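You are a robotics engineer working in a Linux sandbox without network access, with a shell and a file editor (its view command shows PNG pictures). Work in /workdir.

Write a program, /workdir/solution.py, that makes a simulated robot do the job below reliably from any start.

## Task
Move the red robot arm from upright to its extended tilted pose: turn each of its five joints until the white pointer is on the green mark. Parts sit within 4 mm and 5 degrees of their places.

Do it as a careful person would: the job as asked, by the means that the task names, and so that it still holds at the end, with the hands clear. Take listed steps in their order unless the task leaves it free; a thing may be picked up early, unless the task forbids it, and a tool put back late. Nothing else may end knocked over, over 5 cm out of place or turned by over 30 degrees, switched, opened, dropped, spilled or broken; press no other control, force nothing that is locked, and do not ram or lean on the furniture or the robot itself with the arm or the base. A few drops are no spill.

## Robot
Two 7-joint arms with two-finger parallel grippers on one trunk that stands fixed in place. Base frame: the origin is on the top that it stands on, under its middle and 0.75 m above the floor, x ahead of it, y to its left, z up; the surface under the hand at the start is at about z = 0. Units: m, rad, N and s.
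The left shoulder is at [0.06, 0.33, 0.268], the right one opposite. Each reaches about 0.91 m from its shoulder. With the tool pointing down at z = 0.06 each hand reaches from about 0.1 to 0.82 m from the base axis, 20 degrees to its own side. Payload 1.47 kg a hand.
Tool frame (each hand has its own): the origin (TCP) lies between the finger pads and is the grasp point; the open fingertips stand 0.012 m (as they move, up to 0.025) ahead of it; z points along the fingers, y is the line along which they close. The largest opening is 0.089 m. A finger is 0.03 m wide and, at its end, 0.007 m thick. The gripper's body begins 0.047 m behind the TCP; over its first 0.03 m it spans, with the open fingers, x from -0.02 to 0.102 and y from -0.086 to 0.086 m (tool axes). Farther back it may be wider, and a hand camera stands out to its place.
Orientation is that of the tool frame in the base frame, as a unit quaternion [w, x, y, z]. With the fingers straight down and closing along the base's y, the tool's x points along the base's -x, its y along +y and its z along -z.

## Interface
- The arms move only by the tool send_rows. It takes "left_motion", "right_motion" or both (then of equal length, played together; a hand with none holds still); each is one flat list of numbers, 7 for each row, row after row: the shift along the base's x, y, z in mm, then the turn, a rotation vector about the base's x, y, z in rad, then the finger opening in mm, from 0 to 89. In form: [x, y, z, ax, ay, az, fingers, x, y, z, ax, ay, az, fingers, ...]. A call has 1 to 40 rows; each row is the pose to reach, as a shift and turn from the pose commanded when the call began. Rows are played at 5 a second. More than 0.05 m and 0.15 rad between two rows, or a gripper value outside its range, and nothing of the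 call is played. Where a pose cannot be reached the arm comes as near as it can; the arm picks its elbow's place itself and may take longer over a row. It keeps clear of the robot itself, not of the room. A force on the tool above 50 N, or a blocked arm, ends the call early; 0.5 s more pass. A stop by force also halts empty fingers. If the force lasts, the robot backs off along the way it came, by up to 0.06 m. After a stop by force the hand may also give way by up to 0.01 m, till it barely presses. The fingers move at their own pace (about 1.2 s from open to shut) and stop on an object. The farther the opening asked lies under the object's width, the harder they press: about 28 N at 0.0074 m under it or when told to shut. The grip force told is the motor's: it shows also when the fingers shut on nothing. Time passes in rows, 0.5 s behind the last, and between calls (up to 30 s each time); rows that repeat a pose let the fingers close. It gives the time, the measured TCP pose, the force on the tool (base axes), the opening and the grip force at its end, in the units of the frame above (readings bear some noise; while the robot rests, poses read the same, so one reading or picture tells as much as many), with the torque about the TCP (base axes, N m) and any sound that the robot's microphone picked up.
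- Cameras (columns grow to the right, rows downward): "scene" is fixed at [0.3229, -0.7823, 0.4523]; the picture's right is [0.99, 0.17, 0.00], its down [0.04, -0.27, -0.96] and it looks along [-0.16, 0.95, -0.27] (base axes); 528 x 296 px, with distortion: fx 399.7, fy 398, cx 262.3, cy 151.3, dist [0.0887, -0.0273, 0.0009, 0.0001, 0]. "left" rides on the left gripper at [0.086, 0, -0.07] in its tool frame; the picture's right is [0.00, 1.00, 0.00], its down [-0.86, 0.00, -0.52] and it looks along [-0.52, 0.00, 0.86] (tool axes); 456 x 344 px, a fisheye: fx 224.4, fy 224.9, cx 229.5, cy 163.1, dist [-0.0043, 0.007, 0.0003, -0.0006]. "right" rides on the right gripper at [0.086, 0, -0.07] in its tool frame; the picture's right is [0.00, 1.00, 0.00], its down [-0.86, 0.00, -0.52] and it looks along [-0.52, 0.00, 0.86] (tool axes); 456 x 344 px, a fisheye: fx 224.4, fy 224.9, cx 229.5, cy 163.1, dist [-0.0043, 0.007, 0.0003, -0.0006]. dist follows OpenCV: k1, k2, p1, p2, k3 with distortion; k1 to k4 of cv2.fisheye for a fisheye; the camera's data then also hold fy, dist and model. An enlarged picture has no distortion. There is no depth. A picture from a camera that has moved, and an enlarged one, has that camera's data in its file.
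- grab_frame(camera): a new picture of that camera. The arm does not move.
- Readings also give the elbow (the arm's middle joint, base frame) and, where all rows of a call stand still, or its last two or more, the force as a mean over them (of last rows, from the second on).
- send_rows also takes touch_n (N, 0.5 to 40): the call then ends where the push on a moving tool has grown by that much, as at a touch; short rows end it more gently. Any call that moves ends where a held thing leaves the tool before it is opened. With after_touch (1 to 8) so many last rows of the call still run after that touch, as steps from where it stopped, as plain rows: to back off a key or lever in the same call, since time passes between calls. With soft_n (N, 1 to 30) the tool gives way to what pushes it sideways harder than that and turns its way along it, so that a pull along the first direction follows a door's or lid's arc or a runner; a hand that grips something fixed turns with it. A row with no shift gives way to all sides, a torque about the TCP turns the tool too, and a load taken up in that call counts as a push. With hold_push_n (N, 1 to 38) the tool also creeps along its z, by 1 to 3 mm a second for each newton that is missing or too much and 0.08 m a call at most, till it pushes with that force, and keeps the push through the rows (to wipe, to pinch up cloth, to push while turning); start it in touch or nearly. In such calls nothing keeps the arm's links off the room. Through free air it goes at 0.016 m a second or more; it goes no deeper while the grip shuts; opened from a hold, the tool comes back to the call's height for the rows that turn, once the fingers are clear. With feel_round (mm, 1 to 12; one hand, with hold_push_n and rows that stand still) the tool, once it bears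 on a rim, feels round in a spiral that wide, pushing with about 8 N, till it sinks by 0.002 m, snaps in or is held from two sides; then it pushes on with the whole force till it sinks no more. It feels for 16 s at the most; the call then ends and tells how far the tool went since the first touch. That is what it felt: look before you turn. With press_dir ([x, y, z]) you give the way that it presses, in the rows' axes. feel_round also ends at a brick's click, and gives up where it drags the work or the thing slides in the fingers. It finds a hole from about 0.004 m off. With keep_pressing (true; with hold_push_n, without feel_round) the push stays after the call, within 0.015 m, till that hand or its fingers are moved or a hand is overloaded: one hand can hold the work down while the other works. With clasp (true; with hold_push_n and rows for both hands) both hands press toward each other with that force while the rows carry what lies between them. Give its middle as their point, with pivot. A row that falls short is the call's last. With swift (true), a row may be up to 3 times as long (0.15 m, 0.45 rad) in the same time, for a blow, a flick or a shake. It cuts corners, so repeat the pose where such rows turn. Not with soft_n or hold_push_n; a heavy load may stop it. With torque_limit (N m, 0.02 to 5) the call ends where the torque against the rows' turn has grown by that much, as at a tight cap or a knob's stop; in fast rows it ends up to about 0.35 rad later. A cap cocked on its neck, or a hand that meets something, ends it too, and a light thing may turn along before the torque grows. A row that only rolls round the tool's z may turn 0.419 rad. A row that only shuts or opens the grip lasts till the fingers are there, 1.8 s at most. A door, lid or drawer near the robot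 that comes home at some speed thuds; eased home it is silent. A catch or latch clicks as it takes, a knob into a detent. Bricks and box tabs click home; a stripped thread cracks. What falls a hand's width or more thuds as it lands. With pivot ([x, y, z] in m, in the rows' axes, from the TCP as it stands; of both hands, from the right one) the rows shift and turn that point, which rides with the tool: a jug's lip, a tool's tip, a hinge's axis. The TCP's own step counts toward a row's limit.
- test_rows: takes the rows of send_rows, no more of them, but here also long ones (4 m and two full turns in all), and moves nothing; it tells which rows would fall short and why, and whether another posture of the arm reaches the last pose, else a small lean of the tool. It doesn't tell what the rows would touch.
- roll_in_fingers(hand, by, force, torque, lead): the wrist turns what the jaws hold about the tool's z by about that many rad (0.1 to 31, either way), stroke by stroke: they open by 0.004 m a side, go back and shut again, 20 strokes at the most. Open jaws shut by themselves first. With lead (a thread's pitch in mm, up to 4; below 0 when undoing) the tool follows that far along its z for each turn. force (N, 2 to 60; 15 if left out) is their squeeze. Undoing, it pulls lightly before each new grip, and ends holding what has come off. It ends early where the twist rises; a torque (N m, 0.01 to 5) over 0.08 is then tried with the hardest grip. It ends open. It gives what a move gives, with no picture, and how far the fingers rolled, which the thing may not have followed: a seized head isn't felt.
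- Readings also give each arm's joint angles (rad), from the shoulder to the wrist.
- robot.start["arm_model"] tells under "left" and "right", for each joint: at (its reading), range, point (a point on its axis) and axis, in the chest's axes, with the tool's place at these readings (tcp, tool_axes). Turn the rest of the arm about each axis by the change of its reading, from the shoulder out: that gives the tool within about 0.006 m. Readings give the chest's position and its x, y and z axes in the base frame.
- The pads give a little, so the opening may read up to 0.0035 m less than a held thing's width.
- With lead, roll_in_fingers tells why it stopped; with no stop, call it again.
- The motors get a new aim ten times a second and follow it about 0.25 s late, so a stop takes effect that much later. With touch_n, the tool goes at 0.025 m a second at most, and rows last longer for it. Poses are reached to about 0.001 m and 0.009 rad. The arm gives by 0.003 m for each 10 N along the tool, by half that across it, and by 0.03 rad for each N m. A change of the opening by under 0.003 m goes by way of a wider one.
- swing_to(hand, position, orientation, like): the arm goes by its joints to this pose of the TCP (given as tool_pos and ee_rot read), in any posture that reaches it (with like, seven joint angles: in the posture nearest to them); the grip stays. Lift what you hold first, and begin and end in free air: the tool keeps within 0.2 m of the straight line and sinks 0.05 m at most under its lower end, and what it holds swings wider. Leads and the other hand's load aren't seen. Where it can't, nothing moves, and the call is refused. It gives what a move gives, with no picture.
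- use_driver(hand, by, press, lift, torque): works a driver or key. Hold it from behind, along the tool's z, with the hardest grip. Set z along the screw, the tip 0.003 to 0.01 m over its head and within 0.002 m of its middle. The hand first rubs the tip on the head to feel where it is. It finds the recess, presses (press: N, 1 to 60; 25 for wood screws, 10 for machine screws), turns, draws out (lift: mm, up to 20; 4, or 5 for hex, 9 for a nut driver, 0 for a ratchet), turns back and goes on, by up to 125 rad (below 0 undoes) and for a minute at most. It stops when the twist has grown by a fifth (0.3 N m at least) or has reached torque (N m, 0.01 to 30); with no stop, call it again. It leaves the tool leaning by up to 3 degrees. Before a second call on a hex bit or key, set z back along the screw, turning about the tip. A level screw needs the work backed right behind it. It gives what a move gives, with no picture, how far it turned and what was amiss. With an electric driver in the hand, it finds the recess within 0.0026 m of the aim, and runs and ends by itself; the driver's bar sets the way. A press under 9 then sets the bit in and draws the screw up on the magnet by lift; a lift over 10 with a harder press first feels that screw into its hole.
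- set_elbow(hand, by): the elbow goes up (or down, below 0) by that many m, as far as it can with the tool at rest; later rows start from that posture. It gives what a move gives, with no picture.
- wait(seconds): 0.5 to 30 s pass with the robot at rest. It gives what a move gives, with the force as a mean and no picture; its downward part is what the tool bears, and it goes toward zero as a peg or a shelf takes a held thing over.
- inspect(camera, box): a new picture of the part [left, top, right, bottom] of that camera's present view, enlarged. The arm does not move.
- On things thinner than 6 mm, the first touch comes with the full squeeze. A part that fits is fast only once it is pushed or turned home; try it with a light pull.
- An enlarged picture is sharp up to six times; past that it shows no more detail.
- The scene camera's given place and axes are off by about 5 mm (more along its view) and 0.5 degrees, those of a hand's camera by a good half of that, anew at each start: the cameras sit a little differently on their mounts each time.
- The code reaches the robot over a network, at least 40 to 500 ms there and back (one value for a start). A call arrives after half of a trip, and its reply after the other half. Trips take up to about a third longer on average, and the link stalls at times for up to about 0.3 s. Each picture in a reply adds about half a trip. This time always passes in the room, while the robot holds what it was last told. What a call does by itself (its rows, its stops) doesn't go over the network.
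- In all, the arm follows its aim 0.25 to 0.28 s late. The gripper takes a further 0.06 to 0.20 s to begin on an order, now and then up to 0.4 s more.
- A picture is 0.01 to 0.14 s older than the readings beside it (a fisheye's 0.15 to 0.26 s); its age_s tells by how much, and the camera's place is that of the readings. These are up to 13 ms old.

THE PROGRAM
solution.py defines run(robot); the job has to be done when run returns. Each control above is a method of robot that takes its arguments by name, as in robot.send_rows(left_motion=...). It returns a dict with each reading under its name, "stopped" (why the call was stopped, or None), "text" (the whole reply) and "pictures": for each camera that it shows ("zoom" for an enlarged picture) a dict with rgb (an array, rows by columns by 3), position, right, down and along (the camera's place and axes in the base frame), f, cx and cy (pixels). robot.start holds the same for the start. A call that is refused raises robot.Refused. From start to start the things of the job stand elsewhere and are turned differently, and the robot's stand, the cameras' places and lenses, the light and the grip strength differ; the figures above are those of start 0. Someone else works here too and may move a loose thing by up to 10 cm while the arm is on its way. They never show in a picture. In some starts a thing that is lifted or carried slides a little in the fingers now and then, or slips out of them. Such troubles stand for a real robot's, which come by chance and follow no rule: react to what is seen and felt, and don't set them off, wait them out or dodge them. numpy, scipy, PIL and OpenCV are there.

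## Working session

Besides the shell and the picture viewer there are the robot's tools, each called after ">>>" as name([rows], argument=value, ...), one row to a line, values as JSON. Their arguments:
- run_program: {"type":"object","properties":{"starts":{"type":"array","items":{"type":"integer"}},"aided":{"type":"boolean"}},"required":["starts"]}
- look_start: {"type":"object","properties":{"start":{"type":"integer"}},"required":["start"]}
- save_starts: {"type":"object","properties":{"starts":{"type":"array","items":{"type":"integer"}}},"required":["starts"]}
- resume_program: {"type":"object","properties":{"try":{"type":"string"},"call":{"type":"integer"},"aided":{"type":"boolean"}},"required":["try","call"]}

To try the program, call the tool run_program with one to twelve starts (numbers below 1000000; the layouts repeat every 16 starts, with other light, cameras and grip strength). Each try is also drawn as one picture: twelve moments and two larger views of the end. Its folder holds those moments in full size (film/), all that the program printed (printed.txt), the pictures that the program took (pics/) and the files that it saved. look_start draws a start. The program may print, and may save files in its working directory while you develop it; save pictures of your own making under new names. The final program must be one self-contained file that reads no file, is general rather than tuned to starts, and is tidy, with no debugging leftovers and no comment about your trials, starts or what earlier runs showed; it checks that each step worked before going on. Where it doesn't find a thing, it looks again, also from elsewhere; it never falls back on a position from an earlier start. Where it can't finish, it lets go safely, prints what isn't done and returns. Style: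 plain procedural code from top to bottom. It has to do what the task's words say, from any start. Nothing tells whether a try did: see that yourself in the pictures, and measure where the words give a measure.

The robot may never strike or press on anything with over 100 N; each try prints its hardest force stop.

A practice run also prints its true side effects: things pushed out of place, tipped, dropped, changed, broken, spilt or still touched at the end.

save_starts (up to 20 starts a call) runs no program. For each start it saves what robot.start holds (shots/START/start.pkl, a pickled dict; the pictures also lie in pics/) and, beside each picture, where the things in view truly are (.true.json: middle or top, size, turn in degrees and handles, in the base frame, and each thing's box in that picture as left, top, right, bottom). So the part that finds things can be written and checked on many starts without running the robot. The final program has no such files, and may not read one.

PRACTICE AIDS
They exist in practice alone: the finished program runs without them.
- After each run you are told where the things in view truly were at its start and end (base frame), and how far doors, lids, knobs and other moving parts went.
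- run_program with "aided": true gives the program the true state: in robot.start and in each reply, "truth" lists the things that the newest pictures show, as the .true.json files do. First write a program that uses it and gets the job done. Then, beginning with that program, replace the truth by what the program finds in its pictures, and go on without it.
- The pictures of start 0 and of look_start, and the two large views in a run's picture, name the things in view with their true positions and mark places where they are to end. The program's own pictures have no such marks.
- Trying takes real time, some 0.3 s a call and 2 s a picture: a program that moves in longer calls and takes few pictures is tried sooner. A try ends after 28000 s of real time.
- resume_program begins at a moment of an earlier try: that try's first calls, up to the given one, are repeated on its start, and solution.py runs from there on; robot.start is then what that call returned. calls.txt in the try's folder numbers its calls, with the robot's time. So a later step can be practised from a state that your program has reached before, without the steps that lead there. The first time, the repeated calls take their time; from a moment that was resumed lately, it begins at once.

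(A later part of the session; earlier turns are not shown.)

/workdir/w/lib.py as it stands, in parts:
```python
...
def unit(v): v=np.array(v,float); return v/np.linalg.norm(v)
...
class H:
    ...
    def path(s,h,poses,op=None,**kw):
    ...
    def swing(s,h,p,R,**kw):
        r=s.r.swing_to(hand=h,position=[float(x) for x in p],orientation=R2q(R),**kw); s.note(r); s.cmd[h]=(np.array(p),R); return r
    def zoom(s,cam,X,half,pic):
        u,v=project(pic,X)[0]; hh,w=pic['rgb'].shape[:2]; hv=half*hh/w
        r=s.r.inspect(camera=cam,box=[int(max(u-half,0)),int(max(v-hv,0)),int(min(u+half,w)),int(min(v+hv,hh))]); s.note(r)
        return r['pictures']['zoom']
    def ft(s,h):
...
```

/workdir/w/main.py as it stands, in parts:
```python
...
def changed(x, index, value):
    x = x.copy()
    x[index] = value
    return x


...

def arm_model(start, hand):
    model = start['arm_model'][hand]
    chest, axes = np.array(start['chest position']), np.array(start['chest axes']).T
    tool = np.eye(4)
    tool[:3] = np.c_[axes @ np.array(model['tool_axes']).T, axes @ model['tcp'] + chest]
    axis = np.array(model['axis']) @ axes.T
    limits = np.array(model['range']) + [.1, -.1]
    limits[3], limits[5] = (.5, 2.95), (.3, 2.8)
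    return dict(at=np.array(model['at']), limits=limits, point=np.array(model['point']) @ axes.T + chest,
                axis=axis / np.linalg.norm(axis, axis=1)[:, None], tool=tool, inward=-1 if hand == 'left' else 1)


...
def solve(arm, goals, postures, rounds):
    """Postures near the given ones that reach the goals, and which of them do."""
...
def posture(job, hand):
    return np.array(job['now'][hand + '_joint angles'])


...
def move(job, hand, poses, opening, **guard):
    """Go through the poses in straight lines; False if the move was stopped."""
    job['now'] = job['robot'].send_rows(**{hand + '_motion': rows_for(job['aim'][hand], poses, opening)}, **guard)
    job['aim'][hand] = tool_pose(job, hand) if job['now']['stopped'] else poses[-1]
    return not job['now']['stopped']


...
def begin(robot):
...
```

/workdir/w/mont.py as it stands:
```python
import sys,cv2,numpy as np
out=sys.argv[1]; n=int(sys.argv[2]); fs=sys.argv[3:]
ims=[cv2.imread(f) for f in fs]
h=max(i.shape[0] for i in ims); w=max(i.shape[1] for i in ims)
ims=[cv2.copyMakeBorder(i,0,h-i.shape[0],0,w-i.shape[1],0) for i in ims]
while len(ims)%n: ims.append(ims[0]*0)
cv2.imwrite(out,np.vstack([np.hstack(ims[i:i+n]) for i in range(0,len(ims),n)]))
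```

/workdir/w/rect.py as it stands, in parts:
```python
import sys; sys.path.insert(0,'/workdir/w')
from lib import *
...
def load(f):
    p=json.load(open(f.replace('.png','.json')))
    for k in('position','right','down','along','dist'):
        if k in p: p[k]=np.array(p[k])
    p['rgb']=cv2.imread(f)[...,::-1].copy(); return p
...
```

```bash
cd /workdir; grep -v '^  fit\|TRUE\|test' runs/006_start0/printed.txt | cut -c1-200 | awk '/TURN 2/{f=1} f' | grep -v "rows 1 " | cut -c1-170 | head -90; grep -c . runs/006_start0/printed.txt; ls -la runs/006_start0 runs/00*; grep swing_to runs/006_start0/printed.txt | awk '{print $4,$5,$6,$7,$NF}' | sort | awk '$3+0<-0.15 || $5>0.15' | tr '\n' ';'
```

```text
TURN 2 error 51.5
   #141 t241 swing_to left [0.2327, -0.1764, 0.2864] F[-0.6, -0.6, -0.1] open 0.0678 q[ 0.8  0.6  0.9  1.2 -0.5  1.8 -0. ] like-miss 0.04  
LOOK True b [203.1 -25.3  15.8] tilt [ 0.  -0.2] yaw 273.2 q [ -0.8 -36.3  -1.2  -0.2  90.8] marks [ -0.2 -35.   50.3 -44.9  88.9] doubt [0.3 2.6 1.4 3.  1.5]
   #151 t252 send_rows left [0.2321, -0.1527, 0.215] F[0.1, -0.1, -0.5] open 0.044 q[ 0.6  0.6  0.9  1.5 -0.4  1.6  0. ] rows 3  
   #154 t258 send_rows left [0.2311, -0.1573, 0.2666] F[0.1, 1.1, -8.5] open 0.0181 q[ 0.3 -0.3  0.8  2.3  0.9  0.5 -1. ] rows 14  
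   #157 t264 send_rows left [0.2299, -0.113, 0.3288] F[-0.4, -0.8, -0.2] open 0.0436 q[ 0.4 -0.5  0.6  2.3  0.9  0.8 -1. ] rows 3  
LOOK True b [203.2 -26.   16.2] tilt [ 0.1 -0.2] yaw 273.2 q [ -0.7 -36.7  51.5  -0.4  90.7] marks [ -0.2 -35.   50.3 -44.9  89.1] doubt [0.4 2.6 1.4 3.  1.6]
TURNED 2 True [  0.5   1.7  -1.2 -44.5  -1.6]
TURN 3 error -44.5
   #163 t272 swing_to left [0.3484, 0.4335, 0.4788] F[-0.2, 0.6, 0.5] open 0.0436 q[ 1.4 -0.9 -0.7  1.6 -0.6  2.2 -1.4] like-miss 0.05  
   #164 t274 swing_to right [0.2137, -0.2698, 0.3735] F[0.1, 0.3, 0.2] open 0.0701 q[ 0.9 -0.9 -0.1  2.3 -0.3  1.9 -0.8] like-miss 0.03  
LOOK True b [203.1 -25.5  16. ] tilt [ 0.1 -0.2] yaw 273.2 q [ -0.7 -36.7  51.5  -0.5  90.3] marks [ -0.2 -35.   50.3 -44.9  89.2] doubt [0.3 2.6 1.4 3.  1.3]
   #174 t284 send_rows right [0.2142, -0.2865, 0.3006] F[0.5, 0.6, 0.5] open 0.0467 q[ 0.9 -1.1 -0.1  2.6 -0.3  1.8 -0.8] rows 3  
   #177 t291 send_rows right [0.2129, -0.2854, 0.2439] F[0.0, 1.5, 0.5] open 0.02 q[ 0.7 -1.7 -0.7  2.8 -0.3  1.6 -1. ] rows 12  
   #180 t297 send_rows right [0.2147, -0.3244, 0.3081] F[0.0, 0.1, 0.3] open 0.0473 q[ 0.7 -1.6 -0.7  2.6 -0.2  1.7 -1.1] rows 4  
LOOK False b [203.1 -25.5  16. ] tilt [ 0.1 -0.2] yaw 273.2 q [ -0.7 -36.7  51.5 -44.9  90.3] marks [ -0.2 -35.   50.3 -44.9  89.2] doubt [2.  3.3 2.4 5.3 2.4]
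TURNED 3 True [ 0.5  1.8 -1.2  0.  -1.1]
   #191 t338 swing_to right [0.3018, -0.0938, 0.3454] F[-0.5, -0.1, 0.6] open 0.0886 q[ 0.8 -0.2 -0.2  1.9  0.2  1.8  0.6] like-miss 0.04  
LOOK True b [203.2 -26.2  16.3] tilt [-0.  -0.2] yaw 273.3 q [ -0.9 -36.8  50.7 -43.5  90.8] marks [ -0.1 -34.4  50.1 -44.9  89.2] doubt [0.3 1.2 1.2 3.  1.2]
   #197 t348 swing_to right [0.2416, -0.139, 0.3647] F[0.5, -1.2, 0.1] open 0.0886 q[ 0.9 -0.7 -0.2  2.3  0.1  1.6  1.6] like-miss 0.07  
LOOK True b [203.1 -25.5  16.2] tilt [ 0.  -0.1] yaw 273.2 q [ -0.8 -36.8  50.6 -43.7  90.9] marks [ -0.1 -34.3  50.4 -44.9  89.2] doubt [0.3 1.1 0.9 2.9 1. ]
   #203 t360 swing_to right [0.2513, -0.0133, 0.3445] F[0.4, -0.2, 0.8] open 0.0886 q[ 1.2  0.1 -0.2  1.6 -0.   1.9 -0.1] like-miss 0.12  
LOOK True b [203.4 -25.8  16.2] tilt [ 0.1 -0.1] yaw 273.1 q [ -0.9 -36.7  50.7 -43.8  90.9] marks [ -0.1 -34.4  50.3 -44.9  89.2] doubt [0.2 0.8 0.9 2.8 0.9]
   #209 t369 swing_to right [0.2133, -0.0961, 0.373] F[-0.3, 0.2, -0.2] open 0.0886 q[ 0.9 -0.7  0.1  2.2  0.   1.6  0.6] like-miss 0.03  
LOOK True b [203.5 -25.6  16.3] tilt [ 0.  -0.1] yaw 273.2 q [ -0.9 -36.8  50.7 -43.9  90.8] marks [ -0.1 -34.3  50.2 -45.2  89.3] doubt [0.2 0.8 0.6 2.6 0.9]
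   #215 t378 swing_to right [0.2952, -0.1979, 0.3151] F[-0.3, -0.3, 0.3] open 0.0886 q[ 0.5 -0.5 -0.4  2.3  0.4  1.7  1. ] like-miss 0.04  
LOOK True b [203.5 -25.9  16.4] tilt [ 0.  -0.2] yaw 273.2 q [ -0.8 -36.8  50.8 -43.9  90.8] marks [ -0.1 -34.3  50.2 -45.2  89.3] doubt [0.2 0.8 0.6 2.6 0.8]
   #221 t389 swing_to right [0.304, -0.0095, 0.3156] F[0.6, 0.4, -0.2] open 0.0886 q[0.8 0.4 0.  1.3 0.1 2.2 0.2] like-miss 0.02  
LOOK True b [203.5 -25.5  16.2] tilt [ 0.1 -0.1] yaw 273.2 q [ -0.9 -36.8  50.8 -43.9  90.8] marks [ -0.1 -34.4  50.1 -45.3  89.3] doubt [0.2 0.6 0.6 2.6 0.8]
   #227 t397 swing_to right [0.3398, -0.0937, 0.287] F[-0.5, -0.2, 0.9] open 0.0886 q[ 0.7 -0.  -0.1  1.9  0.2  1.7  0.5] like-miss 0.17  
LOOK True b [203.5 -25.9  16.3] tilt [ 0.  -0.2] yaw 273.2 q [ -0.9 -36.8  50.8 -43.9  90.8] marks [ -0.1 -34.4  50.1 -45.3  89.3] doubt [0.2 0.6 0.5 2.5 0.7]
ORDER [1] 1.2s
TURN 1 error 2.3
   #233 t406 swing_to right [0.3481, -0.4336, 0.4787] F[-0.3, 0.5, 0.2] open 0.0886 q[ 1.3 -0.9 -0.7  1.6 -0.6  2.2 -1.4] like-miss 0.05  
   #234 t409 swing_to left [0.151, -0.1488, 0.3029] F[0.8, -0.7, -0.2] open 0.0436 q[ 1.5  0.6  0.2  1.2 -0.6  2.1 -1.7] like-miss 0.03  
LOOK False b [203.5 -25.9  16.3] tilt [ 0.  -0.2] yaw 273.2 q [ -0.9 -36.8  50.8 -43.9  90.8] marks [ -0.1 -34.4  50.1 -45.3  89.3] doubt [1.7 1.8 1.8 3.1 1.9]
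TURNED 1 True [ 0.8  2.3 -0.7 -1.5 -1.5]
   #245 t449 swing_to left [0.303, -0.0947, 0.4497] F[0.6, 0.4, 0.2] open 0.0889 q[ 0.9  0.5 -0.1  0.8  0.5  2.2  1. ] like-miss 0.06  
   #246 t451 swing_to left [0.3025, -0.0949, 0.3454] F[0.5, 0.2, 0.6] open 0.0889 q[ 0.9  0.3 -0.   1.4  0.4  1.8  0.9] like-miss 0.04  
LOOK True b [203.2 -25.6  16.5] tilt [ 0.1 -0.1] yaw 273.1 q [ -0.7 -36.8  50.7 -43.8  90.8] marks [ -0.1 -34.5  50.1 -45.4  89.3] doubt [0.3 0.6 0.6 2.5 1. ]
   #252 t461 swing_to left [0.2767, -0.1779, 0.3188] F[0.3, -1.2, -0.1] open 0.0889 q[1.  0.5 0.1 1.1 0.  1.8 0.3] like-miss 0.01  
LOOK True b [203.1 -25.7  16.3] tilt [ 0.1 -0.1] yaw 273.1 q [ -0.7 -36.7  50.8 -43.8  91. ] marks [ -0.  -34.4  50.2 -45.4  89.4] doubt [0.3 0.5 0.6 2.5 0.8]
   #258 t472 swing_to left [0.2503, -0.0129, 0.3453] F[0.2, 0.2, -0.8] open 0.0889 q[ 1.1 -0.5 -0.2  2.3  0.4  1.2  1.9] like-miss 0.01  
LOOK True b [202.9 -25.7  16.3] tilt [ 0.1 -0.1] yaw 273.1 q [ -0.7 -36.8  50.8 -43.9  91. ] marks [ -0.  -34.4  50.1 -45.4  89.4] doubt [0.2 0.5 0.6 2.5 0.8]
   #264 t482 swing_to left [0.2134, -0.096, 0.3742] F[0.0, -0.3, 0.7] open 0.0889 q[ 0.9 -0.1  0.3  1.7 -0.   1.5  1.6] like-miss 0.00  
LOOK True b [202.9 -25.4  16.3] tilt [ 0.  -0.1] yaw 273.1 q [ -0.8 -36.8  50.9 -44.   91. ] marks [ -0.  -34.4  50.1 -45.6  89.4] doubt [0.2 0.5 0.5 2.2 0.7]
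   #270 t492 swing_to left [0.3035, -0.0089, 0.3155] F[-1.0, -0.7, 0.7] open 0.0889 q[ 0.8 -0.1 -0.2  2.1  0.7  1.5  1.2] like-miss 0.06  
LOOK True b [202.9 -25.6  16.4] tilt [ 0.1 -0.1] yaw 273.1 q [ -0.8 -36.8  50.9 -44.   91. ] marks [ -0.  -34.5  50.1 -45.6  89.4] doubt [0.2 0.4 0.4 2.2 0.7]
   #276 t505 swing_to left [0.3481, 0.4328, 0.4787] F[0.3, -0.5, -0.3] open 0.0889 q[ 1.3 -0.9 -0.7  1.6 -0.6  2.2 -1.4] like-miss 0.05  
   #277 t508 swing_to right [0.2945, -0.1965, 0.3149] F[0.3, -0.1, -0.9] open 0.0886 q[ 0.5 -0.5 -0.4  2.3  0.4  1.7  1. ] like-miss 0.03  
LOOK True b [203.  -25.6  16.5] tilt [ 0.  -0.1] yaw 273.2 q [ -0.8 -36.8  50.9 -44.   91. ] marks [ -0.  -34.5  50.1 -45.6  89.4] doubt [0.2 0.4 0.4 2.1 0.7]
   #283 t517 swing_to right [0.3396, -0.0934, 0.2878] F[0.6, -0.3, -0.8] open 0.0886 q[ 0.8 -0.  -0.2  1.9  0.2  1.7  0.5] like-miss 0.05  
LOOK True b [203.1 -25.8  16.4] tilt [ 0.  -0.1] yaw 273.2 q [ -0.8 -36.8  50.9 -44.   91. ] marks [ -0.  -34.5  50.1 -45.6  89.4] doubt [0.2 0.4 0.4 2.1 0.6]
ORDER [1] 1.5s
TURN 1 error 2.3
   #289 t527 swing_to right [0.3479, -0.4333, 0.4789] F[-0.2, -0.5, 0.0] open 0.0886 q[ 1.3 -0.9 -0.7  1.6 -0.6  2.2 -1.4] like-miss 0.05  
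   #290 t530 swing_to left [0.1508, -0.1494, 0.3027] F[-0.1, -0.3, 0.3] open 0.0889 q[ 1.5  0.6  0.2  1.1 -0.6  2.1 -1.7] like-miss 0.02  
LOOK True b [202.8 -25.5  16.4] tilt [ 0.  -0.2] yaw 273.1 q [ -0.8 -36.8  50.8 -44.   91. ] marks [ -0.  -34.5  50.1 -45.6  89.4] doubt [0.2 0.4 0.4 2.1 0.6]
   #300 t541 send_rows left [0.1871, -0.1075, 0.2497] F[-0.7, -0.6, -0.5] open 0.069 q[ 1.4  0.4  0.2  1.5 -0.6  1.9 -1.6] rows 3  
   #306 t553 send_rows left [0.1514, -0.1417, 0.3072] F[0.1, 0.2, -0.2] open 0.0679 q[ 1.5  0.5  0.2  1.2 -0.6  2.  -1.6] rows 3  
LOOK False b [202.8 -25.5  16.4] tilt [ 0.  -0.2] yaw 273.1 q [ -0.8 -34.5  50.8 -44.   91. ] marks [ -0.  -34.5  50.1 -45.6  89.4] doubt [2.  4.4 2.  2.9 2.1]
TURNED 1 True [ 0.7  0.  -0.7 -1.6 -1.6]
   #317 t594 swing_to left [0.3015, -0.0918, 0.4502] F[0.6, 0.1, 0.1] open 0.0886 q[ 0.8  0.4 -0.   0.8  0.4  2.1  1.1] like-miss 0.02  
   #318 t595 swing_to left [0.3017, -0.0923, 0.3483] F[-0.4, -0.2, -0.6] open 0.0886 q[ 0.9  0.3 -0.   1.4  0.4  1.8  0.9] like-miss 0.02  
LOOK True b [202.9 -25.7  16.6] tilt [ 0.1 -0.1] yaw 273.2 q [ -0.9 -34.8  50.6 -43.9  90.8] marks [ -0.  -34.5  50.1 -45.7  89.4] doubt [0.3 0.5 0.5 1.7 1. ]
   #324 t605 swing_to left [0.277, -0.1748, 0.3207] F[0.2, -1.1, -0.3] open 0.0886 q[1.1 0.5 0.1 1.1 0.  1.8 0.3] like-miss 0.03  
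LOOK True b [202.7 -25.6  16.5] tilt [ 0.1 -0.1] yaw 273.2 q [ -0.9 -34.8  50.6 -43.9  90.8] marks [ -0.  -34.5  50.1 -45.6  89.5] doubt [0.3 0.4 0.5 1.7 0.8]
   #330 t615 swing_to left [0.3032, -0.0073, 0.3178] F[-0.1, 0.6, 0.3] open 0.0886 q[ 0.8 -0.2 -0.2  2.1  0.7  1.5  1.2] like-miss 0.04  
LOOK True b [202.7 -25.8  16.6] tilt [ 0.1 -0.1] yaw 273.2 q [ -0.9 -34.8  50.6 -43.9  90.8] marks [ -0.  -34.6  50.1 -45.6  89.5] doubt [0.2 0.4 0.5 1.7 0.7]
   #336 t626 swing_to left [0.2456, -0.0599, 0.3676] F[1.3, -0.1, 0.2] open 0.0886 q[ 1.3 -0.2 -0.2  1.9  0.2  1.4  1.8] like-miss 0.02  
LOOK True b [202.8 -25.5  16.5] tilt [ 0.  -0.1] yaw 273.2 q [ -0.9 -34.8  50.6 -43.9  90.8] marks [ -0.  -34.6  50.1 -45.7  89.5] doubt [0.2 0.4 0.4 1.7 0.7]
   #342 t634 swing_to left [0.2136, -0.0964, 0.3753] F[-0.8, -0.2, -0.3] open 0.0886 q[ 0.9 -0.1  0.3  1.7 -0.   1.5  1.3] like-miss 0.02  
LOOK True b [202.8 -25.7  16.6] tilt [ 0. -0.] yaw 273.2 q [ -0.9 -34.8  50.6 -44.   90.8] marks [ -0.  -34.5  50.1 -45.8  89.5] doubt [0.2 0.4 0.4 1.7 0.7]
   #348 t647 swing_to left [0.3484, 0.4335, 0.4787] F[0.8, -0.3, 0.7] open 0.0886 q[ 1.4 -0.9 -0.7  1.6 -0.6  2.2 -1.4] like-miss 0.04  
   #349 t651 swing_to right [0.2947, -0.1952, 0.3175] F[-0.4, -0.5, -0.2] open 0.0886 q[ 0.5 -0.5 -0.4  2.3  0.4  1.7  1. ] like-miss 0.03  
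LOOK True b [202.9 -25.6  16.4] tilt [ 0.  -0.1] yaw 273.2 q [ -0.9 -34.8  50.7 -44.   90.8] marks [ -0.  -34.5  50.1 -45.8  89.5] doubt [0.2 0.4 0.4 1.6 0.6]
   #355 t661 swing_to right [0.3397, -0.091, 0.2893] F[0.0, -0.1, -0.1] open 0.0886 q[ 0.8 -0.  -0.2  1.9  0.2  1.7  0.5] like-miss 0.04  
LOOK True b [203.  -26.1  16.6] tilt [ 0.  -0.1] yaw 273.2 q [ -0.9 -34.8  50.7 -44.   90.8] marks [ -0.  -34.6  50.1 -45.8  89.6] doubt [0.2 0.4 0.4 1.6 0.6]
ORDER [3] 0.8s
TURN 3 error -1.8
   #361 t669 swing_to right [0.2137, -0.2826, 0.3269] F[0.7, -0.2, 0.2] open 0.0886 q[ 0.9 -1.2 -0.2  2.5 -0.2  1.8  2.3] like-miss 0.10  
LOOK True b [202.9 -23.7  15.6] tilt [ 0.1 -0.1] yaw 273.1 q [ -0.9 -34.7  50.6 -44.1  90.8] marks [ -0.  -34.6  50.1 -45.8  89.6] doubt [0.4 0.5 0.6 1.7 0.8]
   #374 t704 send_rows right [0.2127, -0.2815, 0.2504] F[-0.4, 0.1, 0.5] open 0.0467 q[ 0.9 -1.3 -0.3  2.8 -0.3  1.7  2.3] rows 3  
   #380 t714 send_rows right [0.2125, -0.2822, 0.3212] F[0.4, 0.4, -0.5] open 0.0465 q[ 0.9 -1.2 -0.3  2.5 -0.2  1.8  2.3] rows 3  
LOOK False b [202.9 -23.7  15.6] tilt [ 0.1 -0.1] yaw 273.1 q [ -0.9 -34.7  50.6 -45.8  90.8] marks [ -0.  -34.6  50.1 -45.8  89.6] doubt [2.  2.1 2.1 4.7 2.2]
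TURNED 3 True [ 0.9  0.1 -0.5  0.  -1.2]
   #391 t755 swing_to right [0.3017, -0.0907, 0.3473] F[0.1, -0.3, 0.4] open 0.0889 q[ 0.8 -0.1 -0.2  1.9  0.2  1.8  0.6] like-miss 0.03  
LOOK True b [203.3 -26.1  16.6] tilt [ 0.  -0.1] yaw 273.2 q [ -0.9 -34.6  50.6 -48.8  91. ] marks [ -0.  -34.6  50.1 -45.8  89.6] doubt [0.3 0.4 0.5 1.6 1. ]
   #397 t764 swing_to right [0.2703, -0.1688, 0.3476] F[0.0, 0.4, -0.5] open 0.0889 q[ 0.9 -0.7 -0.4  2.3  0.2  1.6  1.4] like-miss 0.07  
LOOK True b [203.2 -25.7  16.6] tilt [ 0.  -0.1] yaw 273.2 q [ -0.8 -34.6  50.6 -48.9  91.1] marks [ -0.  -34.5  50.1 -45.8  89.6] doubt [0.3 0.4 0.4 1.6 0.8]
457
runs/003_start1:
total 944
drwxr-xr-x 2 agent agent   4096 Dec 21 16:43 .
drwxr-xr-x 8 agent agent   4096 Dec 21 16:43 ..
-rw-r--r-- 1 agent agent     64 Jan  1  1970 calls.txt
-rw-r--r-- 1 agent agent 943013 Jan  1  1970 film.png
-rw-r--r-- 1 agent agent   1869 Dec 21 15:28 printed.txt
-rw-r--r-- 1 agent agent    840 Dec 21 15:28 solution.py

runs/003_start14:
total 960
drwxr-xr-x 2 agent agent   4096 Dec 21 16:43 .
drwxr-xr-x 8 agent agent   4096 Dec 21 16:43 ..
-rw-r--r-- 1 agent agent     64 Jan  1  1970 calls.txt
-rw-r--r-- 1 agent agent 961304 Jan  1  1970 film.png
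-rw-r--r-- 1 agent agent   1872 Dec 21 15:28 printed.txt
-rw-r--r-- 1 agent agent    840 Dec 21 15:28 solution.py

runs/003_start8:
total 928
drwxr-xr-x 2 agent agent   4096 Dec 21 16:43 .
drwxr-xr-x 8 agent agent   4096 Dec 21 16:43 ..
-rw-r--r-- 1 agent agent     64 Jan  1  1970 calls.txt
-rw-r--r-- 1 agent agent 926013 Jan  1  1970 film.png
-rw-r--r-- 1 agent agent   1868 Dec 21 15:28 printed.txt
-rw-r--r-- 1 agent agent    840 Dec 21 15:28 solution.py

runs/004_start1:
total 12748
drwxr-xr-x 2 agent agent     4096 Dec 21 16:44 .
drwxr-xr-x 8 agent agent     4096 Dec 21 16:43 ..
-rw-r--r-- 1 agent agent      465 Jan  1  1970 calls.txt
-rw-r--r-- 1 agent agent  1152523 Jan  1  1970 film.png
-rw-r--r-- 1 agent agent     1026 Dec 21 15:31 printed.txt
-rw-r--r-- 1 agent agent     1087 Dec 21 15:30 solution.py
-rw-r--r-- 1 agent agent 11876891 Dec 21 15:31 views.pkl

runs/005_start1:
total 1500
drwxr-xr-x 2 agent agent    4096 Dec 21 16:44 .
drwxr-xr-x 8 agent agent    4096 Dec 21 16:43 ..
-rw-r--r-- 1 agent agent     987 Jan  1  1970 calls.txt
-rw-r--r-- 1 agent agent 1508994 Jan  1  1970 film.png
-rw-r--r-- 1 agent agent    4558 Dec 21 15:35 printed.txt
-rw-r--r-- 1 agent agent    1419 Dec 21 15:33 solution.py

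runs/006_start0:
total 1540
drwxr-xr-x 2 agent agent    4096 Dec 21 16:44 .
drwxr-xr-x 8 agent agent    4096 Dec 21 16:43 ..
-rw-r--r-- 1 agent agent   11362 Jan  1  1970 calls.txt
-rw-r--r-- 1 agent agent 1483227 Jan  1  1970 film.png
-rw-r--r-- 1 agent agent   63477 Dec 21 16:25 printed.txt
-rw-r--r-- 1 agent agent      64 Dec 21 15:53 solution.py

runs/006_start0:
total 1540
drwxr-xr-x 2 agent agent    4096 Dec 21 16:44 .
drwxr-xr-x 8 agent agent    4096 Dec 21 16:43 ..
-rw-r--r-- 1 agent agent   11362 Jan  1  1970 calls.txt
-rw-r--r-- 1 agent agent 1483227 Jan  1  1970 film.png
-rw-r--r-- 1 agent agent   63477 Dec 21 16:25 printed.txt
-rw-r--r-- 1 agent agent      64 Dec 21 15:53 solution.py
left [0.2327, -0.1764, 0.2864] 0.04;left [0.2767, -0.1779, 0.3188] 0.01;left [0.277, -0.1748, 0.3207] 0.03;left [0.2951, -0.1871, 0.3248] 0.01;right [0.2137, -0.2698, 0.3735] 0.03;right [0.2137, -0.2826, 0.3269] 0.10;right [0.214, -0.2818, 0.3259] 0.11;right [0.215, -0.2858, 0.3209] 0.11;right [0.2505, -0.0102, 0.3472] 0.16;right [0.2699, -0.1691, 0.3478] 0.07;right [0.2702, -0.1683, 0.3473] 0.07;right [0.2703, -0.1688, 0.3476] 0.07;right [0.2704, -0.1685, 0.3477] 0.07;right [0.2708, -0.1678, 0.3479] 0.07;right [0.2945, -0.1965, 0.3149] 0.03;right [0.2947, -0.1952, 0.3175] 0.03;right [0.2952, -0.1979, 0.3151] 0.04;right [0.3305, -0.0461, 0.2893] 0.16;right [0.3313, -0.0457, 0.2891] 0.16;right [0.3398, -0.0937, 0.287] 0.17;right [0.3477, -0.4333, 0.4785] 0.04;right [0.3479, -0.4333, 0.4789] 0.05;right [0.3481, -0.4336, 0.4787] 0.05;right [0.3485, -0.4327, 0.4787] 0.04;
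```

View /workdir/runs/006_start0/film.png

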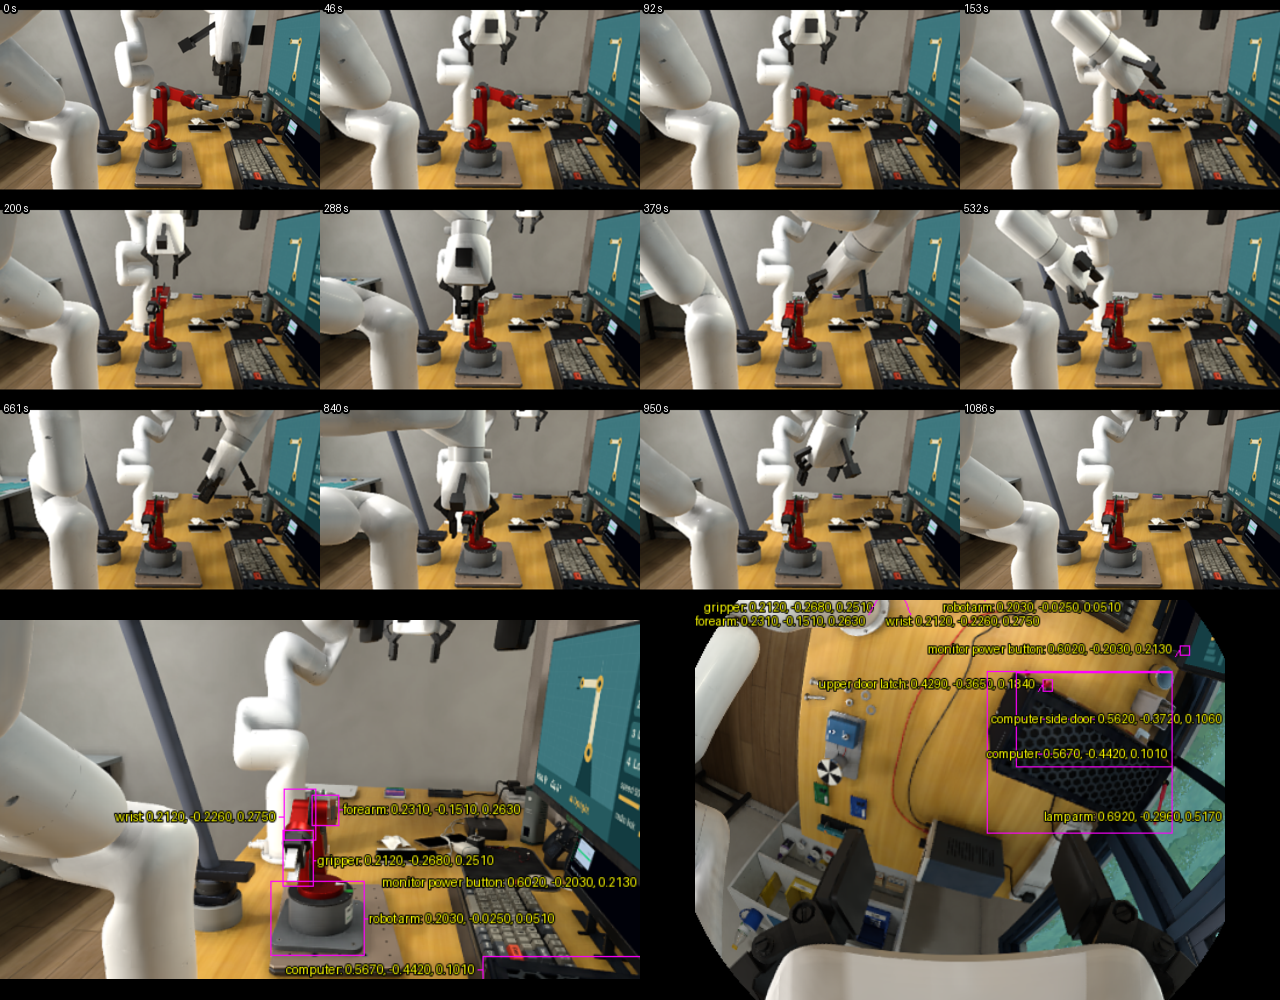

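```bash
cd /workdir; cat > solution.py <<'E'
import sys; sys.path.insert(0,'/workdir/w')
import main as M, numpy as np, pickle
from lib import *
def run(robot):
    job=M.begin(robot); out=[]; T={}
    for hand in M.HANDS:
        M.move(job,hand,[M.changed(job['aim'][hand],(2,3),.46)],.089)
    job['x'][:3]=(0.2,0,0.0)
    def go(hand,cam,look):
        look=unit(look); side=unit(np.cross(look,[0,0,1])); best=None
        for s in (1,-1):
            C=np.eye(4); C[:3]=np.c_[s*side,np.cross(look,s*side),look,cam]
            g=C@np.linalg.inv(job['mounts'][hand])
            seeds=np.array([(a,b,c,1.8,w,1.0,r) for a,b,c in((.9,-.8,-.3),(1.4,-.9,-.7),(.2,-.9,0)) for w in (-1.5,0,1.5) for r in(-2,0,2)],float)
            arm=dict(job['arms'][hand]); arm['limits']=np.array(robot.start['arm_model'][hand]['range'])+[.1,-.1]
            q,ok=M.solve(arm,np.tile(g,(len(seeds),1,1)),seeds,40)
            for k in np.flatnonzero(ok):
                c=abs(q[k]-M.posture(job,hand)).max()
                if best is None or c<best[0]: best=(c,q[k],g)
        if best is None: print('no ik',cam,look); return
        print(M.swing(job,hand,best[1],best[2]),best[1])
        r=robot.grab_frame(camera=hand); out.append(r['pictures'][hand])
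        for t in r['truth']: T[t['name']]=t
    go('left',(.22,.3,.6),(1,-.5,.1))
    go('left',(.22,.3,.6),(.6,1,0))
    go('right',(.2,-.4,.62),(1,.3,.1))
    go('right',(.2,-.4,.62),(.5,-1,0))
    pickle.dump((out,T),open('views.pkl','wb'))
    for n,t in T.items():
        if 'key' not in n: print(n,{k:v for k,v in t.items() if k not in('box','name')})
E
```

```text
(no output)
```

>>> run_program(starts=[0], aided=true)

```text
start 0: the program ran to its end; ended at 16 s after 10 calls; force stops 0; side effects: lamp head was changed; picture: runs/007_start0/film.png
truly, at the start (base frame, m): robot arm middle [0.203, -0.025, 0.051], turned 93.0 degrees; gripper middle [0.338, -0.147, 0.27], turned to -0.0 degrees (shut -30.0, open 150.0); forearm middle [0.259, -0.045, 0.271], turned to -0.4 degrees (shut -30.0, open 80.0); wrist middle [0.303, -0.114, 0.27], turned to -0.1 degrees (shut -90.0, open 60.0); upper door latch middle [0.429, -0.365, 0.184], turned to 0.0 degrees (shut 0.0, open 90.0); upper arm middle [0.202, -0.026, 0.21], turned to -0.0 degrees (shut -70.0, open 25.0); monitor middle [0.624, 0.027, 0.347], turned to 0.0 degrees (shut -12.0, open 12.0); monitor power button middle [0.602, -0.203, 0.213], slid to -0.0 (shut 0.0, open 0.002); arm turret middle [0.19, -0.04, 0.121], turned to 45.0 degrees (shut -100.0, open 100.0); space key middle [0.471, 0.051, 0.031], slid to -0.0 (shut 0.0, open 0.004); alt key middle [0.471, 0.123, 0.03], slid to -0.0 (shut 0.0, open 0.004); letter v key middle [0.49, 0.073, 0.032], slid to -0.0 (shut 0.0, open 0.004); letter b key middle [0.49, 0.054, 0.032], slid to -0.0 (shut 0.0, open 0.004); letter c key middle [0.49, 0.092, 0.032], slid to -0.0 (shut 0.0, open 0.004); computer side door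 middle [0.562, -0.372, 0.106], turned to 0.0 degrees (shut 0.0, open 50.0); letter n key middle [0.49, 0.035, 0.032], slid to -0.0 (shut 0.0, open 0.004)
truly, at the end (base frame, m): robot arm middle [0.203, -0.025, 0.051], turned 93.0 degrees; lamp head middle [0.452, -0.198, 0.731], turned to -15.9 degrees (shut -25.0, open 25.0); lamp arm middle [0.692, -0.296, 0.517], turned to -0.2 degrees (shut -10.0, open 30.0)
truly, parts that move: gripper turns from -30 (shut) to 150 (open) degrees: -0 at the start, -0 to -0 on the way, -0 at the end; forearm turns from -30 (shut) to 80 (open) degrees: -0.4 at the start, -0.4 to -0.4 on the way, -0.4 at the end; wrist turns from -90 (shut) to 60 (open) degrees: -0.1 at the start, -0.1 to -0.1 on the way, -0.1 at the end; upper door latch turns from 0 (shut) to 90 (open) degrees: 0 at the start, 0 to 0 on the way, 0 at the end; upper arm turns from -70 (shut) to 25 (open) degrees: -0 at the start, -0 to -0 on the way, -0 at the end; monitor turns from -12 (shut) to 12 (open) degrees: 0 at the start, 0 to 0 on the way, 0 at the end; monitor power button slides from 0 (shut) to 2 (open) mm: -0 at the start, -0 to -0 on the way, -0 at the end; arm turret turns from -100 (shut) to 100 (open) degrees: 45 at the start, 45 to 45 on the way, 45 at the end
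ipper {'centre': [0.338, -0.147, 0.27], 'handles': [[0.339, -0.148, 0.27]], 'moves': 'turns', 'axis': [-0.74, 0.67, 0.01], 'pivot': [0.325, -0.135, 0.27], 'now': -0.0, 'shut_open': [-30.0, 150.0]}
wrist {'centre': [0.303, -0.114, 0.27], 'handles': [[0.311, -0.122, 0.27]], 'moves': 'turns', 'axis': [-0.67, -0.74, 0.0], 'pivot': [0.292, -0.106, 0.27], 'now': -0.1, 'shut_open': [-90.0, 60.0]}
lamp head {'centre': [0.452, -0.198, 0.731], 'handles': [[0.432, -0.129, 0.739]], 'moves': 'turns', 'axis': [0.0, -1.0, 0.0], 'pivot': [0.629, -0.249, 0.646], 'now': -15.9, 'shut_open': [-25.0, 25.0]}
upper door latch {'centre': [0.429, -0.365, 0.184], 'handles': [[0.431, -0.36, 0.184]], 'moves': 'turns', 'axis': [-0.03, -1.0, 0.0], 'pivot': [0.43, -0.371, 0.184], 'now': 0.0, 'shut_open': [0.0, 90.0]}
forearm {'centre': [0.259, -0.045, 0.271], 'handles': [[0.263, -0.048, 0.271]], 'moves': 'turns', 'axis': [-0.67, -0.74, 0.0], 'pivot': [0.203, -0.025, 0.271], 'now': -0.4, 'shut_open': [-30.0, 80.0]}
lamp arm {'centre': [0.692, -0.296, 0.517], 'handles': [[0.698, -0.3, 0.505]], 'moves': 'turns', 'axis': [0.0, -1.0, 0.0], 'pivot': [0.768, -0.352, 0.365], 'now': -0.2, 'shut_open': [-10.0, 30.0]}
monitor power button {'centre': [0.602, -0.203, 0.213], 'handles': [[0.601, -0.203, 0.213]], 'moves': 'slides', 'axis': [1.0, 0.0, 0.0], 'now': -0.0, 'shut_open': [0.0, 0.002]}
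upper arm {'centre': [0.202, -0.026, 0.21], 'handles': [[0.203, -0.025, 0.206]], 'moves': 'turns', 'axis': [-0.67, -0.74, 0.0], 'pivot': [0.203, -0.025, 0.141], 'now': -0.0, 'shut_open': [-70.0, 25.0]}
monitor {'centre': [0.624, 0.027, 0.347], 'handles': [[0.612, 0.285, 0.321]], 'moves': 'turns', 'axis': [0.0, 0.0, 1.0], 'pivot': [0.68, 0.026, 0.354], 'now': 0.0, 'shut_open': [-12.0, 12.0]}
computer side door {'centre': [0.562, -0.372, 0.106], 'handles': [[0.431, -0.36, 0.184]], 'moves': 'turns', 'axis': [0.0, 0.0, -1.0], 'pivot': [0.712, -0.377, 0.0], 'now': 0.0, 'shut_open': [0.0, 50.0]}
computer {'centre': [0.567, -0.442, 0.101], 'size': [0.146, 0.321, 0.202], 'yaw': -92.0, 'tilt': 0, 'foot_top_z': [0.0, 0.202]}
lower door latch {'centre': [0.429, -0.365, 0.031], 'handles': [[0.431, -0.36, 0.031]], 'moves': 'turns', 'axis': [0.03, 1.0, 0.0], 'pivot': [0.43, -0.371, 0.031], 'now': -0.0, 'shut_open': [0.0, 90.0]}
arm turret {'centre': [0.19, -0.04, 0.121], 'handles': [[0.18, -0.051, 0.141]], 'moves': 'turns', 'axis': [0.0, 0.0, 1.0], 'pivot': [0.203, -0.025, 0.086], 'now': 45.0, 'shut_open': [-100.0, 100.0]}
```

```bash
cd /workdir; head -c 600 runs/007_start0/printed.txt; ls runs/007_start0/pics; python w/mont.py w/m.png 2 runs/007_start0/pics/*.png; cat runs/007_start0/calls.txt
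```

```text
True [ 0.82  -1.17  -0.148  2.122 -0.373  1.081 -2.954]
False [-0.226 -1.618  0.489  2.935 -1.587  0.886  1.722]
True [ 0.836 -1.261 -0.209  1.985 -0.54   1.29  -2.954]
False [-1.66  -1.724  0.25   3.054 -0.668 -0.575  1.132]
robot arm {'centre': [0.203, -0.025, 0.051], 'size': [0.17, 0.15, 0.07], 'yaw': 93.0, 'tilt': 0, 'foot_top_z': [0.016, 0.086]}
gripper {'centre': [0.338, -0.147, 0.27], 'handles': [[0.339, -0.148, 0.27]], 'moves': 'turns', 'axis': [-0.74, 0.67, 0.01], 'pivot': [0.325, -0.135, 0.27], 'now': -0.0, 'shut_open': [-30.0, 150.0]}
wrist {'centre': [0.303, -0.114, 0.27], 'handles000_left.json
000_left.png
000_right.json
000_right.png
000_scene.json
000_scene.png
005_left.json
005_left.png
007_left.json
007_left.png
010_right.json
010_right.png
012_right.json
012_right.png
1 1.6 s send_rows
2 3.3 s send_rows
3 8.5 s swing_to
4 8.6 s grab_frame
5 9.2 s grab_frame
6 15.2 s swing_to
7 15.4 s grab_frame
8 15.9 s grab_frame
```

View /workdir/w/m.png

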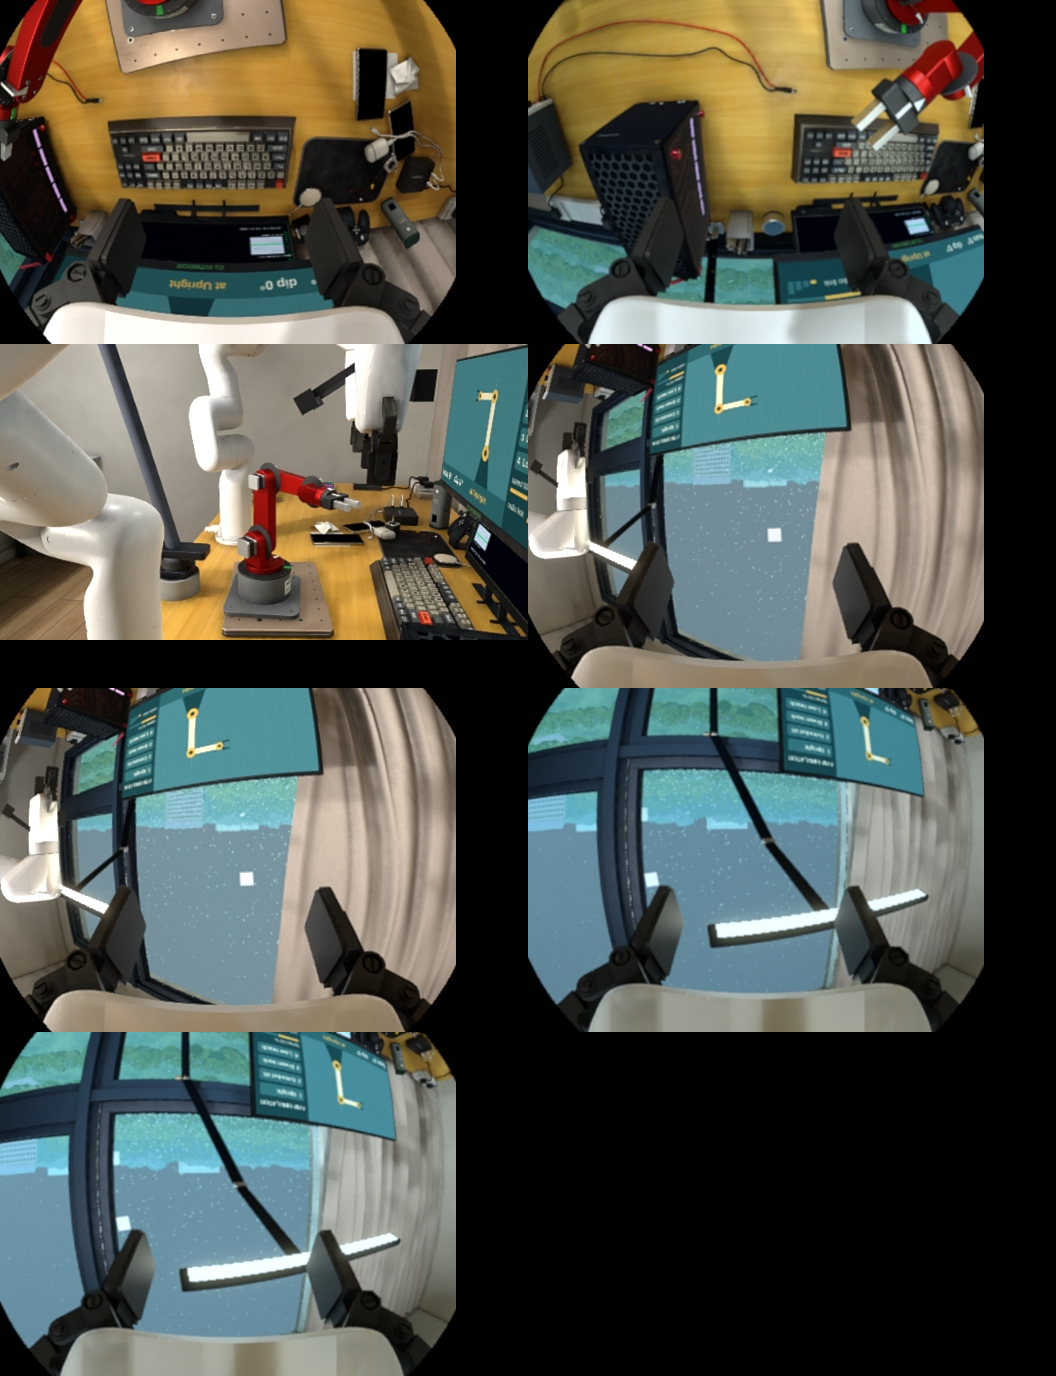

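```bash
cd /workdir; python - <<'E'
s=open('solution.py').read()
s=s.replace("M.move(job,hand,[M.changed(job['aim'][hand],(2,3),.46)],.089)","""print(hand,job['aim'][hand][:3,3],M.posture(job,hand))
        a=M.changed(job['aim'][hand],(2,3),.345); b=a.copy(); b[:2,3]=(.27,.3 if hand=='left' else -.3); c=b.copy(); c[:3,3]+=(-.05,0,.05)
        M.move(job,hand,[a,b,c],.089)""")
s=s[:s.index("    go('left',(.22")]+"""    go('left',(.13,.2,.55),(1,-.3,.3))
    go('right',(.13,-.3,.6),(1,.2,.15))
    pickle.dump((out,T),open('views.pkl','wb'))
    for n in ('lamp head','lamp arm','monitor'):
        print(n,{k:v for k,v in T.get(n,{}).items() if k in('centre','handles','pivot','now')})
"""
open('solution.py','w').write(s)
E
python - <<'E'
import pickle,numpy as np
for i in range(16):
    s=pickle.load(open(f'/workdir/shots/{i}/start.pkl','rb')); print(i,s['left_tool_pos'],s['right_tool_pos'],s['left_ee_rot'],s['right_ee_rot'],np.round(s['pictures']['scene']['position'],2))
E
```

```text
0 [0.3856, 0.0695, 0.3355] [0.385, -0.2563, 0.3494] [0.0, 0.0, 1.0, 0.0] [0.0, 0.0, 1.0, 0.0] [ 0.32 -0.78  0.45]
1 [0.3472, 0.181, 0.347] [0.3701, -0.1284, 0.3786] [0.002, 0.0, 1.0, 0.0] [0.0, 0.0, 1.0, 0.0] [0.21 0.71 0.42]
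2 [0.3352, 0.3192, 0.4056] [0.4611, 0.0394, 0.3468] [0.0, 0.0, 1.0, 0.0] [0.0, 0.0, 1.0, 0.0] [ 0.51 -0.54  0.36]
3 [0.3318, 0.3227, 0.3707] [0.3903, -0.0318, 0.2989] [0.0, 0.0, 1.0, 0.0] [0.0, 0.0, 1.0, 0.0] [0.45 0.83 0.37]
4 [0.3983, 0.2355, 0.3056] [0.3837, -0.0776, 0.3413] [0.001, 0.0, 1.0, 0.0] [0.0, 0.0, 1.0, 0.0] [0.63 1.   0.52]
5 [0.3464, 0.1827, 0.3816] [0.3039, -0.1015, 0.3964] [0.0, 0.0, 1.0, 0.0] [0.0, 0.0, 1.0, 0.0] [0.54 0.62 0.46]
6 [0.4055, 0.2235, 0.3623] [0.3679, -0.1341, 0.3456] [0.0, 0.0, 1.0, 0.0] [0.0, 0.0, 1.0, 0.0] [ 0.16 -0.67  0.48]
7 [0.3701, 0.3855, 0.3233] [0.3841, 0.0754, 0.3341] [0.0, 0.0, 1.0, 0.0] [0.0, 0.0, 1.0, 0.0] [ 0.5  -0.5   0.42]
8 [0.4022, 0.3623, 0.3217] [0.3845, -0.0748, 0.3315] [0.0, 0.0, 1.0, 0.0] [0.0, 0.0, 1.0, 0.0] [ 0.31 -0.57  0.5 ]
9 [0.3729, 0.4582, 0.4014] [0.4625, -0.0117, 0.3572] [0.0, 0.0, 1.0, 0.0] [0.0, 0.0, 1.0, 0.0] [0.67 0.84 0.48]
10 [0.3833, 0.0803, 0.3193] [0.4162, -0.2021, 0.3153] [0.0, 0.0, 1.0, 0.0] [0.0, 0.0, 1.0, 0.0] [ 0.17 -0.8   0.36]
11 [0.3623, 0.148, 0.4027] [0.3619, -0.1495, 0.3882] [0.0, 0.0, 1.0, 0.0] [0.0, 0.0, 1.0, 0.0] [ 0.44 -0.64  0.46]
12 [0.3631, 0.1469, 0.3369] [0.3387, -0.1967, 0.3843] [0.0, 0.0, 1.0, 0.0] [0.0, 0.0, 1.0, 0.0] [ 0.53 -0.67  0.35]
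13 [0.4188, 0.1973, 0.364] [0.3806, -0.0915, 0.371] [0.0, 0.0, 1.0, 0.0] [0.0, 0.0, 1.0, 0.0] [ 0.1  -0.65  0.52]
14 [0.4624, -0.0242, 0.3417] [0.3886, -0.4478, 0.3352] [0.0, 0.0, 1.0, 0.0] [0.0, 0.0, 1.0, 0.0] [0.36 0.54 0.45]
15 [0.3179, 0.0379, 0.3948] [0.3588, -0.2918, 0.385] [0.0, 0.0, 1.0, 0.0] [0.001, -0.001, 1.0, 0.001] [0.46 0.53 0.46]
```

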